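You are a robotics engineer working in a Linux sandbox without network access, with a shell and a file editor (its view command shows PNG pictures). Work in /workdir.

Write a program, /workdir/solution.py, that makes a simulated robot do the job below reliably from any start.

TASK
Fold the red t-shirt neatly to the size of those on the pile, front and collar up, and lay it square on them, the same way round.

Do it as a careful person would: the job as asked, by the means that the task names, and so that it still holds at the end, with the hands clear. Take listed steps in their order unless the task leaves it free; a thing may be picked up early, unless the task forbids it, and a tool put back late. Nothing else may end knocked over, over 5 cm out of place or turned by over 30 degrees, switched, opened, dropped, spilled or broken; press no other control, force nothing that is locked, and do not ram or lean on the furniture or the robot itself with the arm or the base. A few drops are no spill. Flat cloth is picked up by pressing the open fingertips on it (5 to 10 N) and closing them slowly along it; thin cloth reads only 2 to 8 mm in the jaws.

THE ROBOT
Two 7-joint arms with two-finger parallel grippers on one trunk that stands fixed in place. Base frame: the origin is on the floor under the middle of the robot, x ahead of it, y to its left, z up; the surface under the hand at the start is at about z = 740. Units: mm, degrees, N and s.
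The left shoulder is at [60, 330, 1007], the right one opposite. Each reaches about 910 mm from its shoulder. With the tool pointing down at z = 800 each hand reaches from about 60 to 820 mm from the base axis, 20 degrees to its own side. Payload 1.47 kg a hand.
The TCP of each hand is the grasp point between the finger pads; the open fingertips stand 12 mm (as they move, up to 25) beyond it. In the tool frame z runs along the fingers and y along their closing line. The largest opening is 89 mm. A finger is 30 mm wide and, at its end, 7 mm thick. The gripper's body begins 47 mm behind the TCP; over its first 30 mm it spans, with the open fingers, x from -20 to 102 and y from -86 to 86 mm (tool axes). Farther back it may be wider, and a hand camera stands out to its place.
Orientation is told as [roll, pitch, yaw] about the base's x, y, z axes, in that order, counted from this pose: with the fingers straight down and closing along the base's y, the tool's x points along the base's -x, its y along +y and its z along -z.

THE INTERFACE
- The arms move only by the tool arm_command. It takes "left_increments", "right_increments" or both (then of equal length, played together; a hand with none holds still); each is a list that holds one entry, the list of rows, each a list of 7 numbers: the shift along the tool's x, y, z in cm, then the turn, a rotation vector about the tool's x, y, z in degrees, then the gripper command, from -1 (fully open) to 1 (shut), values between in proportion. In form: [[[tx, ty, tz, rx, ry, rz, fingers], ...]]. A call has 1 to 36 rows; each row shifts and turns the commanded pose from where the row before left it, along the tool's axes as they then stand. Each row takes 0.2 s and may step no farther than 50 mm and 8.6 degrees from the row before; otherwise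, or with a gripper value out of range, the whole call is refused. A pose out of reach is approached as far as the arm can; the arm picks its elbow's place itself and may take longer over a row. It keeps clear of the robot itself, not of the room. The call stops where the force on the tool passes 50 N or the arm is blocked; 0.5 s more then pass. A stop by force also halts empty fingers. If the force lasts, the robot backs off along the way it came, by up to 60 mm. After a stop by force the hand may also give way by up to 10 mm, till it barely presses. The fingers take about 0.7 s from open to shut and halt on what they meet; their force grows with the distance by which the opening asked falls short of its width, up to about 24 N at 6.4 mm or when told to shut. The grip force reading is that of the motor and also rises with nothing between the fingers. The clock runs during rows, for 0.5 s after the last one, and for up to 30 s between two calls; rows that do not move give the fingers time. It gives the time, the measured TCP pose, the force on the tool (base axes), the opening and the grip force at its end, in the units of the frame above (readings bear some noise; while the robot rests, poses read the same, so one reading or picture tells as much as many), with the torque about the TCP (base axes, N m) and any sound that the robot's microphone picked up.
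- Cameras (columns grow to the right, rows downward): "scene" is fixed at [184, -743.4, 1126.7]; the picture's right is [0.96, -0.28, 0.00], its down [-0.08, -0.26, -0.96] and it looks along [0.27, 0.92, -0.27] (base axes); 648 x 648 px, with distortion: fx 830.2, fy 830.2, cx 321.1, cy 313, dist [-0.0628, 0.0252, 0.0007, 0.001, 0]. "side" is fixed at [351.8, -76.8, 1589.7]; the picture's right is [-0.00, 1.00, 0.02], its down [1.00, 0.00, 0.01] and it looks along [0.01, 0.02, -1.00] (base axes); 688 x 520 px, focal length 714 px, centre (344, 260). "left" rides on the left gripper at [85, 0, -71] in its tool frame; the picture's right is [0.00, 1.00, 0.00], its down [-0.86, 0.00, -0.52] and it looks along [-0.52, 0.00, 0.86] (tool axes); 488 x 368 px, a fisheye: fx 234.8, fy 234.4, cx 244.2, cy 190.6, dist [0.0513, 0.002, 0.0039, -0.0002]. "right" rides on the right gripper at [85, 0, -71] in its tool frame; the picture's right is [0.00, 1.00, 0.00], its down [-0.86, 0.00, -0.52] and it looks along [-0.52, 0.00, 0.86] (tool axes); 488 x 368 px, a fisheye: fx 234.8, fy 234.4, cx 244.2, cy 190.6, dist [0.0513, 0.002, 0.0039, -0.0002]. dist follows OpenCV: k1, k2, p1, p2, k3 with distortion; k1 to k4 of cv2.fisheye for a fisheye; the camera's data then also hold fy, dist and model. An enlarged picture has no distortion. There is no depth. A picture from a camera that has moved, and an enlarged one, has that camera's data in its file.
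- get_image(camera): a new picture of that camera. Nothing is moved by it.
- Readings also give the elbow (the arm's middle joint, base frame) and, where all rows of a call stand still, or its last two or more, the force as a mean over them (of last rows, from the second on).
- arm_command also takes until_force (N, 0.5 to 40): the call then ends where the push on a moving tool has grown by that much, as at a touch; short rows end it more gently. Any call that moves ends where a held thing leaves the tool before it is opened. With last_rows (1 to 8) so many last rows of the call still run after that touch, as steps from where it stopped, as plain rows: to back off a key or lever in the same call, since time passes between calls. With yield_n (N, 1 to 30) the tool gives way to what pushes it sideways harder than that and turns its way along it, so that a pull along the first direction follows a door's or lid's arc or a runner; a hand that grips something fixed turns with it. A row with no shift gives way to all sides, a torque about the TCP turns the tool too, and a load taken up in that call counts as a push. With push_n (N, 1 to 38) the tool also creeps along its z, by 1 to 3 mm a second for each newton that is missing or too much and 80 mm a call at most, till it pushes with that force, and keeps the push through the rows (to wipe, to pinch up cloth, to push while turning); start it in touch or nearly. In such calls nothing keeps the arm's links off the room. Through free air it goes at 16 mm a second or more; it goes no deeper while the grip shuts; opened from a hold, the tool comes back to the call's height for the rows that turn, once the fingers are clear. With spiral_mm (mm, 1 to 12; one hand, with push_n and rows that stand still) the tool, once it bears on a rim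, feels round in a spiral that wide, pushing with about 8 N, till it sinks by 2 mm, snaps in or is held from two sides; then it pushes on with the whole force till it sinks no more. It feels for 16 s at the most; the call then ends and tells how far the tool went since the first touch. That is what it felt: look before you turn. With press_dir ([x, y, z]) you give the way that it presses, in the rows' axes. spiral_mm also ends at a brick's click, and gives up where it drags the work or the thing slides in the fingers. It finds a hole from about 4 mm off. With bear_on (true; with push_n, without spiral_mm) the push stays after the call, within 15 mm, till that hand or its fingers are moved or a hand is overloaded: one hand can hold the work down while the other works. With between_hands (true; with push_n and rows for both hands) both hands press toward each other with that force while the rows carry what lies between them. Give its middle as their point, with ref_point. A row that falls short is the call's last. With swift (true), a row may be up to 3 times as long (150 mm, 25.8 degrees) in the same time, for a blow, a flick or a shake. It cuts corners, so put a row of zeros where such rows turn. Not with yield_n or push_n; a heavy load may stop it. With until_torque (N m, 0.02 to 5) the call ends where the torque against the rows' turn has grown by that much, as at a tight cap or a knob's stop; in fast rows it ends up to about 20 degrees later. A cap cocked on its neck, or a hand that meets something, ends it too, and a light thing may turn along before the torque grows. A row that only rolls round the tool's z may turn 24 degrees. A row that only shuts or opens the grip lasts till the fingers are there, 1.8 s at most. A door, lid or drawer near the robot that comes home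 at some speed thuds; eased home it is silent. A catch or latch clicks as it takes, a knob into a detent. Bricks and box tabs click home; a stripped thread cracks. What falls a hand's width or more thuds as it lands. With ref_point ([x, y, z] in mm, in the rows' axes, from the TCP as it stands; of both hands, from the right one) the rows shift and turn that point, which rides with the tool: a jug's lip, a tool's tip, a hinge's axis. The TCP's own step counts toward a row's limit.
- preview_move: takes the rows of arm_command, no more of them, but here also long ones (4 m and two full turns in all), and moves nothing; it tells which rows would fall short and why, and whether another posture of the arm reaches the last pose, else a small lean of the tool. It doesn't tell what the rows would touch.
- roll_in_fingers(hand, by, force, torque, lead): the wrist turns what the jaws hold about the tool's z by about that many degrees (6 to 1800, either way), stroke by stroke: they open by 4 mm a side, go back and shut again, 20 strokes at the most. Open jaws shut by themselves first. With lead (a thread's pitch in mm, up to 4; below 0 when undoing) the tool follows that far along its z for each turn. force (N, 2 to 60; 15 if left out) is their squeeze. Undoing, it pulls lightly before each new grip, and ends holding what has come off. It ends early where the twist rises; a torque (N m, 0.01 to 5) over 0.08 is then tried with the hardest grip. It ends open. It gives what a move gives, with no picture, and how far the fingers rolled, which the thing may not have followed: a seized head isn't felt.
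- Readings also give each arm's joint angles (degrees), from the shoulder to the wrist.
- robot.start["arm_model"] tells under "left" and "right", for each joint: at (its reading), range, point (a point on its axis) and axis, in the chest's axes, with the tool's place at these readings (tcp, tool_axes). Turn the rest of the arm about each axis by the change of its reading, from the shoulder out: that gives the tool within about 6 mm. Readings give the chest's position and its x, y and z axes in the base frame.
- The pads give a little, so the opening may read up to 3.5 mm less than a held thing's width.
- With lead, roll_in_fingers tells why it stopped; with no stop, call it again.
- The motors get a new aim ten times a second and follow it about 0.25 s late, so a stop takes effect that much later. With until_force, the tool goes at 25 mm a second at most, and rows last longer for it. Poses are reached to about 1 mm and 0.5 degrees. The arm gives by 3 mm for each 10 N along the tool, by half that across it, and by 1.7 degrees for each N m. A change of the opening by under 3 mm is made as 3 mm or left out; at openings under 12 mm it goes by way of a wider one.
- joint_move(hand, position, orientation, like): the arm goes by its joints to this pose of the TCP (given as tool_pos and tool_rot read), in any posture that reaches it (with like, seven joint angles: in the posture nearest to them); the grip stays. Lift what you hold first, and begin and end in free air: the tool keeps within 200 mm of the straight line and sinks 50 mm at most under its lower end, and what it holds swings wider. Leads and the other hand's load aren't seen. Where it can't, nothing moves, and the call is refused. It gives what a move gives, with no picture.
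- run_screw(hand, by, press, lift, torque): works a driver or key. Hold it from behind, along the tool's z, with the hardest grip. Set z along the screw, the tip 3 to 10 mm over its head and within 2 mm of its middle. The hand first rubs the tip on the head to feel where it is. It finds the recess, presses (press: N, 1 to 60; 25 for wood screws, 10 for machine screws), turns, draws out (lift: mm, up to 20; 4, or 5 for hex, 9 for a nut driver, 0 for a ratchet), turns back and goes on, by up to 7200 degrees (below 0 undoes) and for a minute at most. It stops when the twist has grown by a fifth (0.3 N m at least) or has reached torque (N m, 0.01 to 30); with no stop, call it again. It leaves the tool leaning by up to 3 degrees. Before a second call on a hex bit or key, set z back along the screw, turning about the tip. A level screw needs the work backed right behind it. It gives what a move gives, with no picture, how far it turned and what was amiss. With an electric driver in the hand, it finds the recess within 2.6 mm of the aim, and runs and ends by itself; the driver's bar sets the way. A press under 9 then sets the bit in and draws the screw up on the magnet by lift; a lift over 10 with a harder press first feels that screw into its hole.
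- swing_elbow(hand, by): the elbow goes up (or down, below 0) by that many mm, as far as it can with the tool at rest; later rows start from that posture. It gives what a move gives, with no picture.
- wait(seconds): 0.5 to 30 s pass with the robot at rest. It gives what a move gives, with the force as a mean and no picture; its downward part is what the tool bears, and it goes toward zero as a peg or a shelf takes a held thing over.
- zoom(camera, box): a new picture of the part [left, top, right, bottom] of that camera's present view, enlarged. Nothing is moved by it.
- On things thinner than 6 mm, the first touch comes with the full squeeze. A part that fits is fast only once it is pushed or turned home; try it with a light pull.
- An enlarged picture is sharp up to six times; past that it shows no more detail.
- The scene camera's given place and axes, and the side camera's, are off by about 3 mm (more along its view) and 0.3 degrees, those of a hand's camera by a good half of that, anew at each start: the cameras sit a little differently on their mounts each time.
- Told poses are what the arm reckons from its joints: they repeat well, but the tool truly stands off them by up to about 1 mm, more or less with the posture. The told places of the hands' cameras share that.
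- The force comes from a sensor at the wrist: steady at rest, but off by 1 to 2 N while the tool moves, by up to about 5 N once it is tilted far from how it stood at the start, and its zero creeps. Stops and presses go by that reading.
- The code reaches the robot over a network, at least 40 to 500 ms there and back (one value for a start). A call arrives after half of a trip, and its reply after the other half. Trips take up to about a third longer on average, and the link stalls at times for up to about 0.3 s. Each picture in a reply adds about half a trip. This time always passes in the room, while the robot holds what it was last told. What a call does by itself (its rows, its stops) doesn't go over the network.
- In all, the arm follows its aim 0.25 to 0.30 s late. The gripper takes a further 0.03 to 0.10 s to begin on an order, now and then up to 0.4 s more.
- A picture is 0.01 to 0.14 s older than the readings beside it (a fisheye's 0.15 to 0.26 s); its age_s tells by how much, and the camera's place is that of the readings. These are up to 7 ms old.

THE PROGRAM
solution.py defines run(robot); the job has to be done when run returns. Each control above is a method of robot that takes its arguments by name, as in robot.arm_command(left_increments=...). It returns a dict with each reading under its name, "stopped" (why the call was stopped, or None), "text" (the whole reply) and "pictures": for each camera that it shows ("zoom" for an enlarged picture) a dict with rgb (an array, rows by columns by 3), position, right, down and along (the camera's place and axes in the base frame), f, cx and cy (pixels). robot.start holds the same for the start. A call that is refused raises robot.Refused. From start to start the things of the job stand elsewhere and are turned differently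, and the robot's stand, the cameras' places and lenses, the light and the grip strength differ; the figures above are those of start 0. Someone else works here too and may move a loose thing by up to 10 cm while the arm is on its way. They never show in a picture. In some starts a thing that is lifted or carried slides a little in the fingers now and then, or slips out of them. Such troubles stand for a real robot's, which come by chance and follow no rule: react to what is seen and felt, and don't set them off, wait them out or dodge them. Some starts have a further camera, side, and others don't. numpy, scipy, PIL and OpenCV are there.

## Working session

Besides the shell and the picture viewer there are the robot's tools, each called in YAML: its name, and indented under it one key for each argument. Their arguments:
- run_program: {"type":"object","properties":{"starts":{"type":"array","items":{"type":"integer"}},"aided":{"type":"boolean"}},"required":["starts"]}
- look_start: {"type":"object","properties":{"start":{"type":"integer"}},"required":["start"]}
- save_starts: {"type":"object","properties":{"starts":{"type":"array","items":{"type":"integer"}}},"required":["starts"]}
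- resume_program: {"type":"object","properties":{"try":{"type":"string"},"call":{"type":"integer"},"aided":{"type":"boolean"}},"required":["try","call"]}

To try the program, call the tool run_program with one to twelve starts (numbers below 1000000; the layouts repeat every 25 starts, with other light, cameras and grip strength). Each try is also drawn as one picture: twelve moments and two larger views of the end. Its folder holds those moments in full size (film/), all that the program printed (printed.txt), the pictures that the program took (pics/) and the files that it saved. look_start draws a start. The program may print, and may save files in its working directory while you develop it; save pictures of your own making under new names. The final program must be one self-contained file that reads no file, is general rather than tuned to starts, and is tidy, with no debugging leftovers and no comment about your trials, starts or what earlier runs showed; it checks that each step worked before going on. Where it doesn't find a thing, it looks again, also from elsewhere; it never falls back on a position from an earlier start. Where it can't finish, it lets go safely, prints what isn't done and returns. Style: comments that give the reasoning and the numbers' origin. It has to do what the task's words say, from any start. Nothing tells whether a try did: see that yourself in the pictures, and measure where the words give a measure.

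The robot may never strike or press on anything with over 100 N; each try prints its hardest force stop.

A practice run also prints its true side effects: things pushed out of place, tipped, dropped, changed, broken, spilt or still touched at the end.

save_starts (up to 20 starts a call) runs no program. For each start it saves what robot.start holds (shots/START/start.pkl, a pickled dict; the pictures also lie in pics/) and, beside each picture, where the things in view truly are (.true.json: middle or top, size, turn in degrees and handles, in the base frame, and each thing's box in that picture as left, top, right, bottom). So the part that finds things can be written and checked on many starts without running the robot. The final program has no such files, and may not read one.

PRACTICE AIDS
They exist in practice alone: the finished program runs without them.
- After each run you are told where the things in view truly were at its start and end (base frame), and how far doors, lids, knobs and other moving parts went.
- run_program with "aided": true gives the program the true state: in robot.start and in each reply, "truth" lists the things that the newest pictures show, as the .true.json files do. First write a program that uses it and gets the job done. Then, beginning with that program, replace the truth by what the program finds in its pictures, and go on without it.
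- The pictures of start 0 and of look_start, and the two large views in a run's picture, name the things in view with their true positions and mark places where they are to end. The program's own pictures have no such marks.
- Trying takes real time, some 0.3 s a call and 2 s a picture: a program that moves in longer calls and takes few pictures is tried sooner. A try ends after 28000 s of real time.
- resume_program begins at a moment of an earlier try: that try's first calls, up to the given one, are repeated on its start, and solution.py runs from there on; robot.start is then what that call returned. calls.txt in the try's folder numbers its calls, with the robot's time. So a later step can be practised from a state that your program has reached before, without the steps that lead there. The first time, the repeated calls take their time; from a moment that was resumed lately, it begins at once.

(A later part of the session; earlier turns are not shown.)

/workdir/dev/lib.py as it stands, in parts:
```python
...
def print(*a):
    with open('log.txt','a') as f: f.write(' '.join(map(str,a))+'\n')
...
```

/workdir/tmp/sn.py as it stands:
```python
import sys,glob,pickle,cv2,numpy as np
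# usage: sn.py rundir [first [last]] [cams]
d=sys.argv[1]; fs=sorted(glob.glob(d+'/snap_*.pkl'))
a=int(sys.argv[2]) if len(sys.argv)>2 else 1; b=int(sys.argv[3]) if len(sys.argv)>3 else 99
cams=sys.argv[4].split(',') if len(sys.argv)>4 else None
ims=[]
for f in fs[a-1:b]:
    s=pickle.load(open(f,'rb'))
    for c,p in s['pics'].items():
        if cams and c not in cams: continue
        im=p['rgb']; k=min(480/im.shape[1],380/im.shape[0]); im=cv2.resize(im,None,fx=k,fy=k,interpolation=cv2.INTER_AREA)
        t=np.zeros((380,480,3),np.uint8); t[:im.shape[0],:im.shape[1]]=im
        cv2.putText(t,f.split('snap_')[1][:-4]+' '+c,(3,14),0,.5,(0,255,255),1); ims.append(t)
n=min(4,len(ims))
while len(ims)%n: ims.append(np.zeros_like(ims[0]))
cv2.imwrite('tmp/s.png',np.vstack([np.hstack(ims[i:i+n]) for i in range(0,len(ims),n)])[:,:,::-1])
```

View /workdir/tmp/o.png

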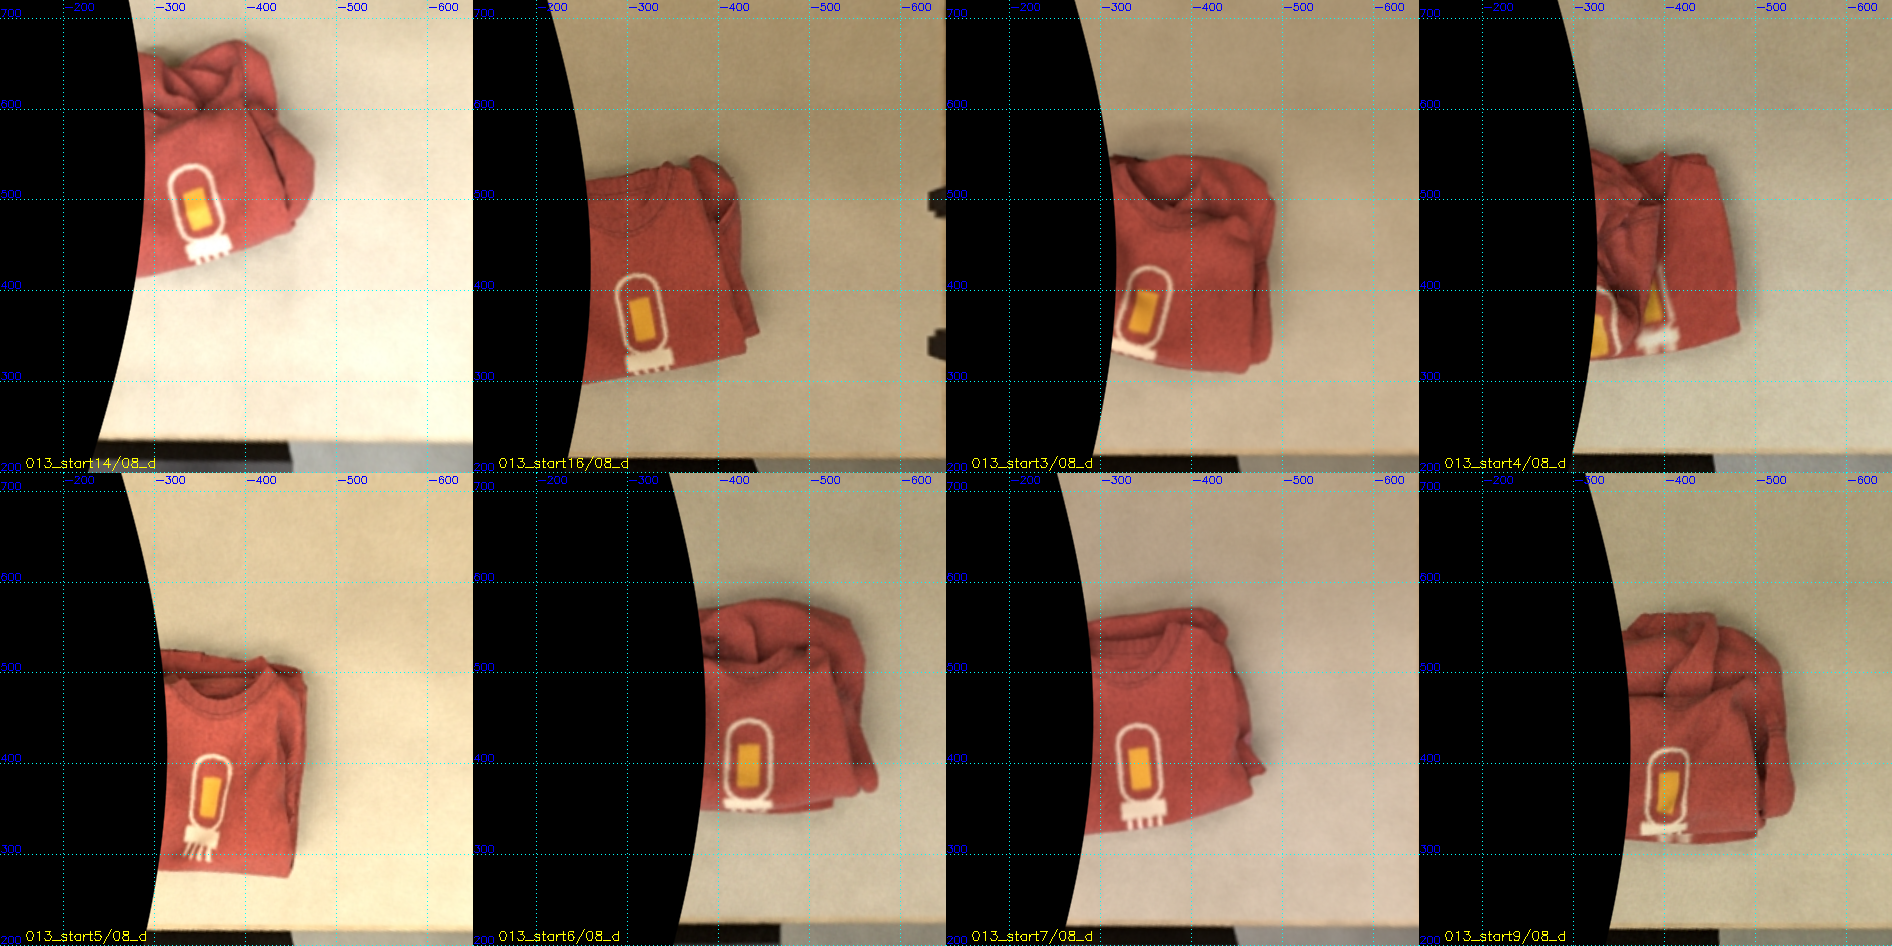

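```bash
cd /workdir; python tmp/sn.py runs/013_start5 3 9; grep -E 'TRUTH' runs/013_start5/log.txt | cut -c1-420
```

```text
   TRUTH [{'corners': [[264.0, 159.0, 742.0], [295.0, -115.0, 744.0], [763.0, -59.0, 747.0], [641.0, 289.0, 742.0]], 'own_corners': [[264.0, 159.0, 742.0], [286.0, -42.0, 742.0], [669.0, 68.0, 743.0], [641.0, 289.0, 742.0]], 'neck': [759.0, 24.0, 742.0], 'top_z': 757.0}]
   TRUTH [{'corners': [[277.0, 78.0, 752.0], [295.0, -112.0, 746.0], [762.0, -65.0, 750.0], [748.0, 111.0, 749.0]], 'own_corners': [[283.0, 6.0, 742.0], [286.0, -40.0, 741.0], [661.0, 88.0, 741.0], [675.0, -34.0, 745.0]], 'neck': [761.0, 28.0, 742.0], 'top_z': 766.0}]
   TRUTH [{'corners': [[409.0, 115.0, 819.0], [439.0, -71.0, 805.0], [551.0, -63.0, 1204.0], [541.0, 106.0, 1202.0]], 'own_corners': [[462.0, 87.0, 807.0], [473.0, -34.0, 796.0], [509.0, 2.0, 1064.0], [529.0, 38.0, 1075.0]], 'neck': [552.0, 26.0, 1178.0], 'top_z': 1220.0}]
   TRUTH [{'corners': [[479.0, -263.0, 824.0], [490.0, -455.0, 869.0], [596.0, -462.0, 1212.0], [608.0, -292.0, 1208.0]], 'own_corners': [[522.0, -293.0, 812.0], [520.0, -420.0, 801.0], [557.0, -389.0, 1070.0], [588.0, -351.0, 1080.0]], 'neck': [608.0, -375.0, 1187.0], 'top_z': 1231.0}]
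   TRUTH [{'corners': [[266.0, -444.0, 880.0], [494.0, -464.0, 793.0], [493.0, -257.0, 792.0], [275.0, -255.0, 884.0]], 'own_corners': [[504.0, -297.0, 790.0], [501.0, -421.0, 790.0], [305.0, -388.0, 832.0], [319.0, -331.0, 840.0]], 'neck': [363.0, -358.0, 935.0], 'top_z': 982.0}]
   TRUTH [{'corners': [[280.0, -448.0, 798.0], [495.0, -464.0, 794.0], [502.0, -262.0, 788.0], [303.0, -242.0, 808.0]], 'own_corners': [[510.0, -296.0, 788.0], [502.0, -423.0, 788.0], [330.0, -389.0, 805.0], [350.0, -335.0, 788.0]], 'neck': [476.0, -365.0, 799.0], 'top_z': 831.0}]
   TRUTH [{'corners': [[280.0, -448.0, 796.0], [494.0, -465.0, 793.0], [503.0, -262.0, 791.0], [301.0, -240.0, 802.0]], 'own_corners': [[509.0, -295.0, 790.0], [502.0, -422.0, 788.0], [328.0, -388.0, 804.0], [349.0, -336.0, 787.0]], 'neck': [477.0, -366.0, 799.0], 'top_z': 831.0}]
```

View /workdir/tmp/s.png

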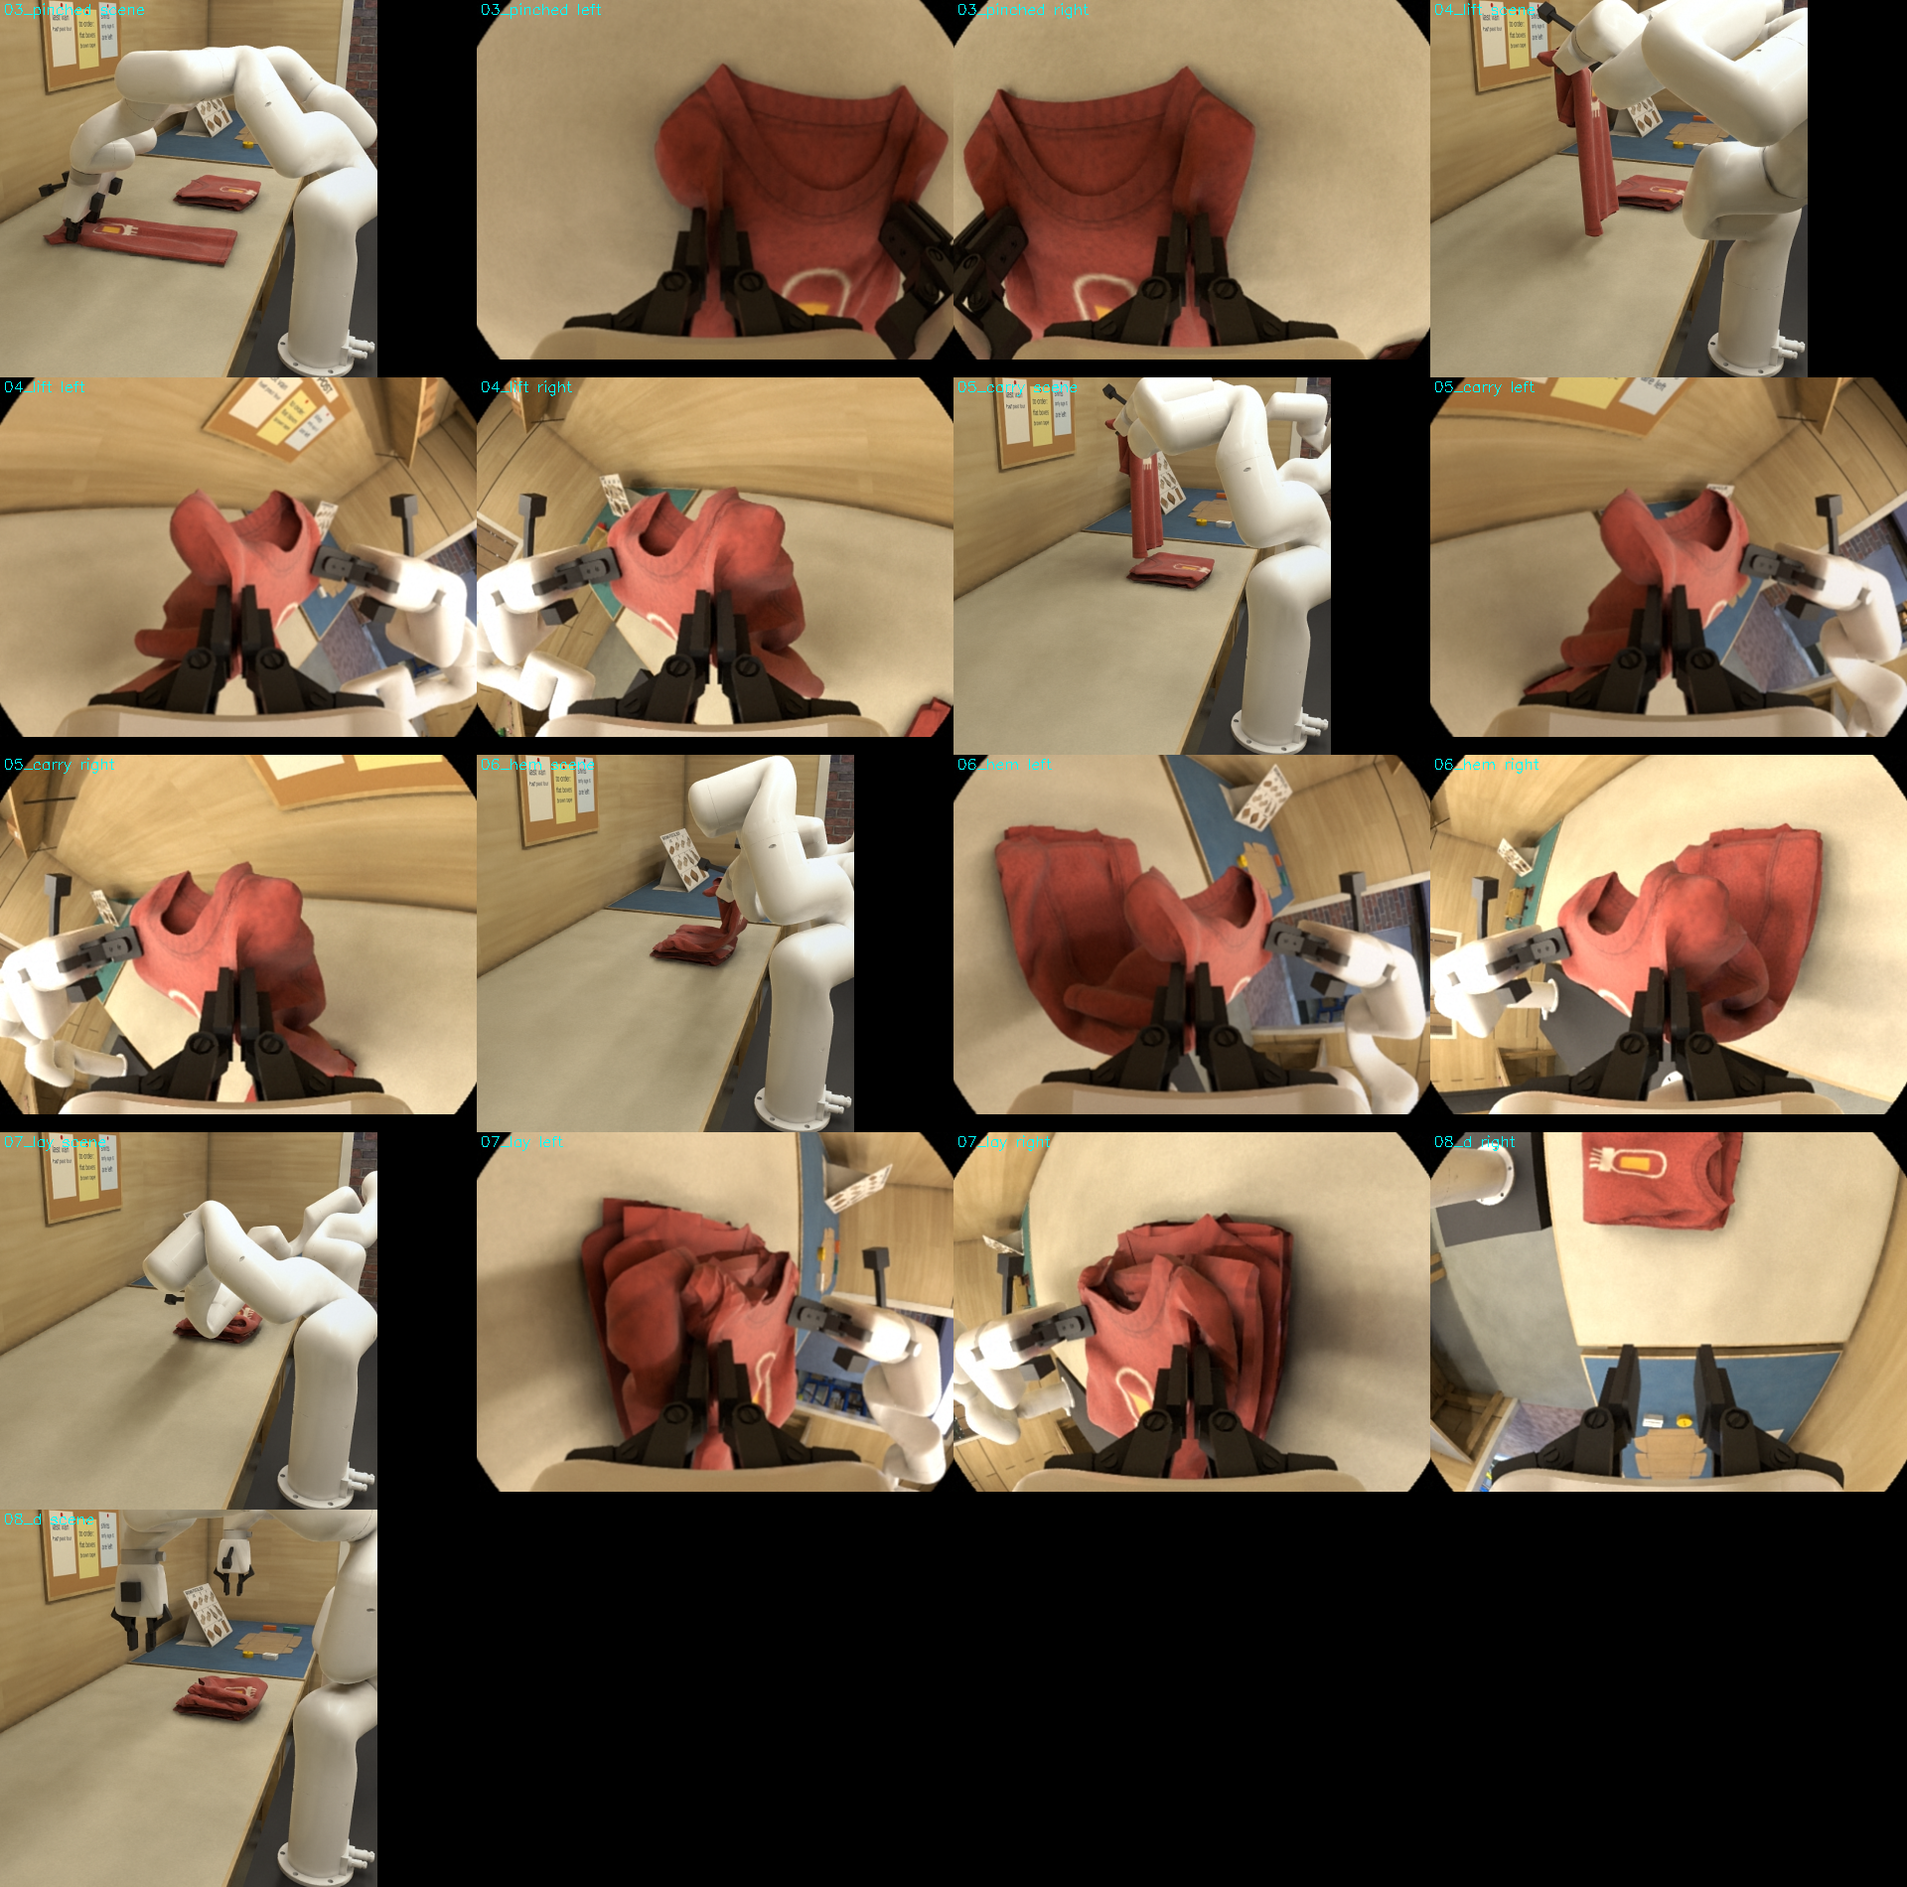

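View /workdir/runs/013_start5/film.png

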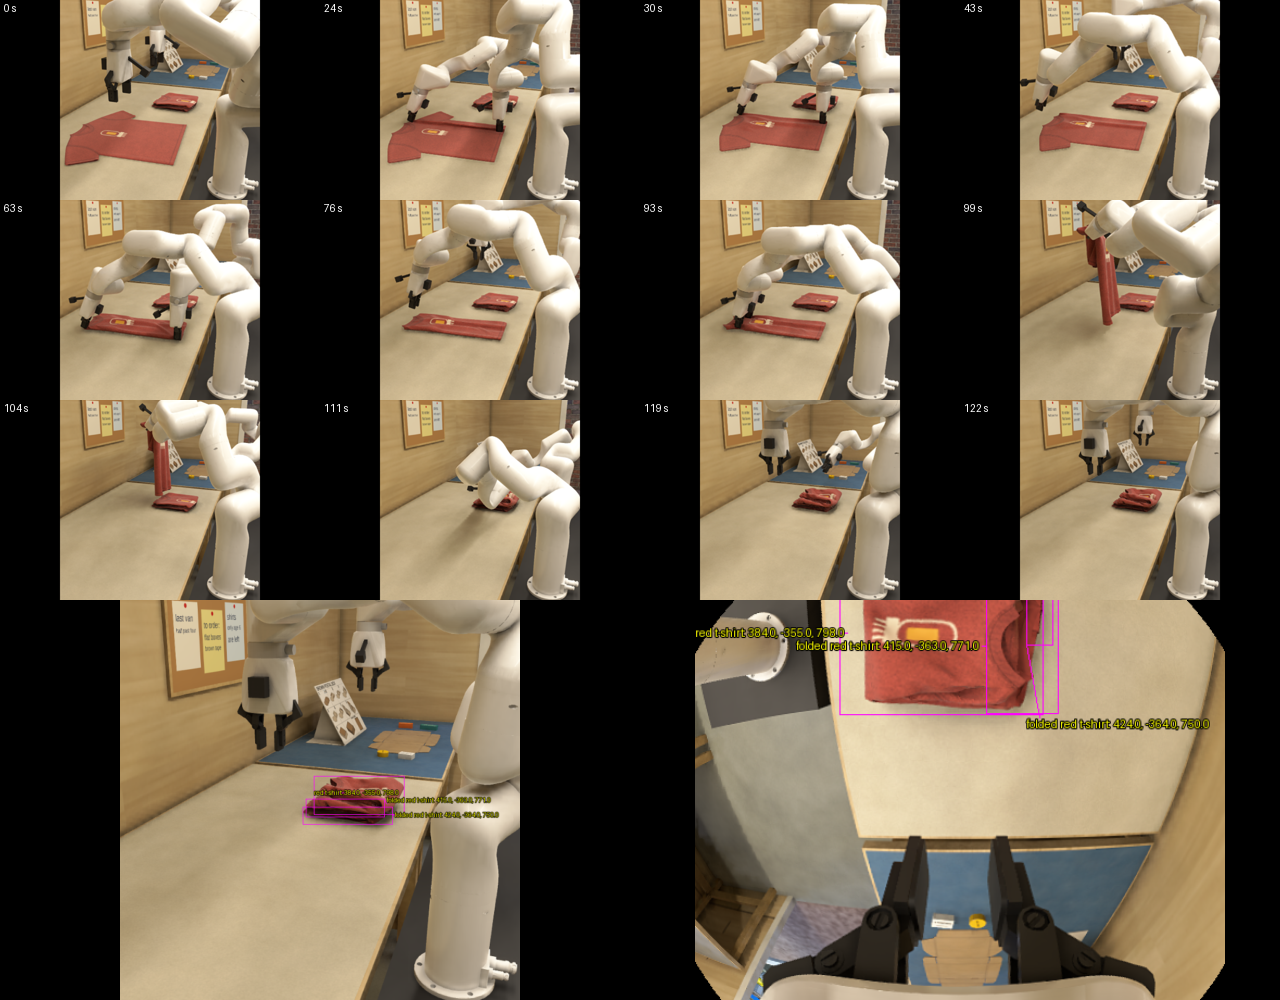

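```bash
cd /workdir; cat > tmp/g.py <<'E'
import sys,glob,re
for d in sorted(glob.glob(f'runs/{sys.argv[1]}_*')):
    L=open(d+'/log.txt').read().split('\n'); print(d,[l for l in L if 'VARIANT' in l])
    out=[]
    for i,l in enumerate(L):
        m=re.match(r'\[(\w+)\] t=(\S+).*stop=(.*)',l)
        if m and m[1] not in('over','open','up'):
            s=''
            for k in (1,2):
                g=re.search(r'F \[(.*?)\] w (\S+) (\S+)',L[i+k]); F=[float(v) for v in g[1].split(',')]
                s+=f' {g[2]}/{float(g[3]):.0f}({F[0]:.0f},{F[1]:.0f},{F[2]:.0f})'
            out.append(m[1]+s+('' if m[3]=='None' else ' STOP '+m[3][:70]))
    line=''
    for o in out:
        if o.startswith('pinch') and line: print('   ',line); line=''
        line+=o+' | '
    print('   ',line)
E
python tmp/g.py 013; cat runs/013_start2/calls.txt | cut -c1-200 | sed -n 28,42p
```

```text
runs/013_start14 ['VARIANT (65, 22, 30, 30, 102)']
    pinch 7.1/4(1,0,7) 3.1/28(-0,0,6) | lift 3.7/28(0,-0,-0) 3.1/27(-1,0,-1) | lay 4.0/28(0,1,3) 3.1/28(-0,0,1) | 
    pinch 3.7/28(-2,-2,7) 8.1/3(0,-1,7) | lift 3.1/28(-1,-0,0) 3.7/25(0,-0,-0) | lay 3.1/28(-1,-1,1) 3.7/25(1,-1,3) | 
    pinch 2.5/5(-2,0,7) 1.2/28(-1,-0,7) | lift 2.5/4(-2,-1,0) 0.3/26(0,0,-1) | carry 2.5/4(-2,-1,0) 0.3/26(-0,0,-2) | hem 2.5/5(-2,-1,1) 0.3/26(0,-0,-2) | lay 2.5/4(-2,-1,1) 0.3/27(0,-0,-1) | 
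runs/013_start16 ['VARIANT (40, 22, 30, 55, 102)']
    pinch 3.9/21(1,1,7) 2.7/28(-2,-1,7) | lift 3.9/21(0,-0,-1) 2.4/28(-0,0,-0) | lay 3.9/20(0,1,3) 2.4/28(-0,0,0) | 
    pinch 3.6/28(-2,-1,7) 3.6/28(2,-1,7) | lift 3.3/28(-1,0,0) 3.6/27(0,0,-0) | lay 3.3/28(0,-0,1) 3.6/28(0,-1,2) | 
    pinch 3.3/9(-1,1,7) 2.7/8(-1,-0,7) | lift 2.7/9(-2,0,0) 2.4/8(-0,0,-0) | carry 2.7/8(-1,0,0) 2.4/7(-0,0,-0) | hem 2.7/8(-1,-0,1) 2.4/8(0,0,-0) | lay 2.7/8(-1,0,1) 2.4/7(0,0,0) | 
runs/013_start2 ['VARIANT (40, 22, 30, 20, 102)']
    pinch 3.6/26(1,1,8) 2.6/14(-2,-1,7) | lift 3.6/26(0,-0,-0) 2.3/13(-0,-0,-1) | lay 3.6/26(0,1,2) 2.3/13(0,0,2) | 
    pinch 3.6/28(-2,-1,7) 7.6/3(1,-1,6) | lift 3.6/28(-0,-0,0) 3.6/24(0,-0,-0) | lay 3.3/29(-0,-0,1) 3.6/24(1,-1,3) | 
    pinch 0.0/20(-2,0,7) 4.0/9(-1,-2,8) | lift 0.0/21(0,0,0) 3.6/8(0,-0,-1) | carry 0.0/20(0,0,0) 3.6/8(0,-0,-1) | hem 0.0/21(0,1,0) 3.6/7(0,-0,-1) | 
runs/013_start3 ['VARIANT (55, 12, 40, 30, 108)']
    pinch 3.6/28(1,-0,6) 2.8/28(0,-0,6) | lift 3.6/28(1,-0,-0) 2.8/28(0,-0,-0) | lay 3.6/28(1,1,3) 2.8/28(0,0,0) | 
    pinch 3.6/28(-2,-0,7) 3.6/18(1,-2,8) | lift 3.2/28(-1,-1,-0) 3.6/17(0,0,0) | lay 3.2/28(-0,-0,0) 3.6/18(0,-1,3) | 
    pinch 4.0/7(-1,-0,7) 2.0/9(0,0,7) | lift 2.8/4(-1,-4,-1) 1.6/8(1,-0,-0) | carry 2.8/4(-1,-4,-1) 1.6/8(0,0,-0) | hem 2.8/4(-1,-4,-1) 1.6/8(1,-0,0) | lay 2.8/4(-1,-4,-0) 1.6/8(0,0,1) | 
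runs/013_start4 ['VARIANT (55, 32, 40, 30, 108)']
    pinch 3.6/23(0,0,8) 2.4/18(-1,1,7) | lift 3.6/22(0,-0,-0) 2.0/18(-0,-0,-1) | lay 3.6/22(-0,0,2) 2.0/18(0,1,2) | 
    pinch 3.6/23(-2,-0,8) 3.6/24(0,-2,8) | lift 3.6/23(0,0,-1) 3.6/23(0,1,-1) | lay 3.6/22(0,-0,1) 3.6/22(0,-1,2) | 
    pinch 2.8/5(-2,1,7) 1.6/1(-1,1,7) | lift 2.8/4(1,0,-1) 0.8/0(0,0,0) | carry 2.8/4(0,0,-1) 0.8/0(-0,0,0) | hem 2.8/4(1,1,-1) 0.8/0(-0,0,-0) | lay 2.8/4(0,0,0) 0.8/0(-0,-0,-0) | 
runs/013_start5 ['VARIANT (90, 22, 45, 40, 100)']
    pinch 3.9/10(-0,0,7) 3.1/28(-1,1,8) | lift 3.9/10(0,0,-0) 3.1/28(-0,-0,-1) | lay 3.6/28(0,1,4) 3.1/28(-0,0,0) | 
    pinch 3.1/28(-1,-1,7) 4.4/9(1,-0,7) | lift 2.9/28(-0,-1,-0) 3.9/8(0,0,-0) | lay 2.9/28(-0,-0,1) 4.4/10(0,-1,3) | 
    pinch 6.5/13(0,-3,6) 3.9/28(-1,2,7) | lift 4.7/28(0,-5,-1) 3.1/28(-0,3,-0) | carry 4.7/28(-1,-6,-1) 3.1/28(0,5,-0) | hem 4.7/28(-1,-8,-1) 3.1/28(1,6,-0) | lay 4.7/28(-1,-8,1) 3.1/28(0,6,0) | 
runs/013_start6 ['VARIANT (40, 22, 55, 55, 102)']
    pinch 3.6/27(-0,1,8) 3.2/26(-2,-1,8) | lift 3.6/28(1,-0,-0) 3.2/26(0,0,-0) | lay 3.6/28(0,1,3) 3.2/25(0,0,1) | 
    pinch 3.2/28(-1,-1,7) 4.4/8(0,-0,6) | lift 3.2/28(-1,-0,0) 4.0/8(0,-0,0) | lay 3.2/28(0,-0,1) 4.4/8(1,-1,4) | 
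    pinch 2.4/5(-2,1,7) 1.2/28(-1,-1,7) | lift 2.4/4(-0,-0,0) 1.2/28(1,0,-0) | carry 2.4/4(0,-0,-0) 1.2/28(1,0,-0) | hem 2.4/4(0,-0,-0) 1.2/28(1,0,-0) | lay 2.4/4(-1,-1,0) 1.2/28(1,-0,0) | 
runs/013_start7 ['VARIANT (40, 12, 55, 30, 102)']
    pinch 3.5/23(-1,0,7) 2.8/23(0,-0,8) | lift 3.5/23(-0,-0,-0) 2.8/23(2,1,1) | lay 3.5/23(-0,1,2) 2.8/23(1,0,1) | 
    pinch 3.5/23(1,-1,5) 3.5/23(1,-1,7) | lift 3.1/23(-0,-0,-1) 3.5/22(0,0,-0) | lay 3.1/23(-0,-1,1) 3.5/23(1,-1,3) | 
    pinch 3.1/6(-1,0,7) 2.1/23(-0,-0,7) | lift 2.8/5(0,0,-1) 2.1/23(2,3,1) | carry 2.8/5(0,0,-1) 2.1/23(2,3,1) | hem 2.8/5(0,-0,-0) 2.1/22(2,2,1) | lay 2.8/5(0,-1,-0) 2.1/23(1,2,1) | 
runs/013_start8 ['VARIANT (40, 22, 55, 20, 102)']
    pinch 4.1/19(1,1,7) 3.5/8(-2,-1,7) | lift 4.1/20(0,-0,-0) 3.2/8(0,-0,-0) | lay 4.1/19(-0,1,4) 3.5/8(-0,-0,2) | 
    pinch 3.5/27(0,-1,8) 4.1/16(1,-2,8) | lift 3.2/28(1,2,1) 3.5/28(0,0,0) | lay 3.2/28(1,0,1) 3.5/28(1,-1,3) | 
    pinch 0.9/28(1,0,1) 0.0/21(-0,-0,1) | lift 0.0/23(2,3,3) 0.0/21(1,-0,0) STOP stopped in row 9 (left hand): the held thing left the tool; the comman | 
runs/013_start9 ['VARIANT (65, 22, 55, 30, 102)']
    pinch 4.0/21(1,0,7) 3.6/8(-1,-0,7) | lift 3.6/21(0,-0,-0) 3.2/7(0,-0,-0) | lay 4.0/21(0,0,2) 3.6/7(0,0,0) | 
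    pinch 3.6/19(-2,-1,8) 3.6/21(0,-2,7) | lift 3.6/19(-2,1,-2) 3.6/21(1,-0,-1) | lay 3.6/19(-1,-0,-1) 3.6/21(1,-1,2) | 
    pinch 2.5/4(-1,1,7) 2.2/10(-1,-1,7) | lift 2.5/4(-2,1,-3) 1.4/10(1,-0,-0) | carry 2.5/5(-3,1,-2) 1.4/9(1,-1,-0) | hem 2.5/4(-2,1,-2) 1.4/9(0,-1,-0) | lay 2.2/4(-2,1,-1) 1.4/10(0,-1,0) | 
28 96.8 s arm_command
29 97.0 s get_image
30 97.4 s get_image
31 97.8 s get_image
32 103.7 s arm_command
33 103.9 s get_image
34 104.3 s get_image
35 104.7 s get_image
36 109.8 s arm_command
37 110.0 s get_image
38 110.4 s get_image
39 110.8 s get_image
40 114.5 s arm_command
```

```bash
cd /workdir; cat > tmp/m2.py <<'E'
import pickle,cv2,glob,numpy as np,sys
# m2.py glob cams ncol
ims=[]
for f in sorted(sum([glob.glob(g) for g in sys.argv[1].split(',')],[])):
    s=pickle.load(open(f,'rb'))
    for c in sys.argv[2].split(','):
        if c not in s['pics']: continue
        im=s['pics'][c]['rgb']; k=min(480/im.shape[1],365/im.shape[0]); im=cv2.resize(im,None,fx=k,fy=k,interpolation=cv2.INTER_AREA); t=np.zeros((365,480,3),np.uint8); t[:im.shape[0],:im.shape[1]]=im; cv2.putText(t,f[5:].replace('/snap','')[:-4]+' '+c,(3,14),0,.5,(0,255,255),1); ims.append(t)
n=int(sys.argv[3]) if len(sys.argv)>3 else 4
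while len(ims)%n: ims.append(ims[0]*0)
cv2.imwrite('tmp/s.png',np.vstack([np.hstack(ims[i:i+n]) for i in range(0,len(ims),n)])[:,:,::-1])
E
python tmp/m2.py 'runs/013_*/snap_*pinched.pkl' left,right
```

```text
(no output)
```

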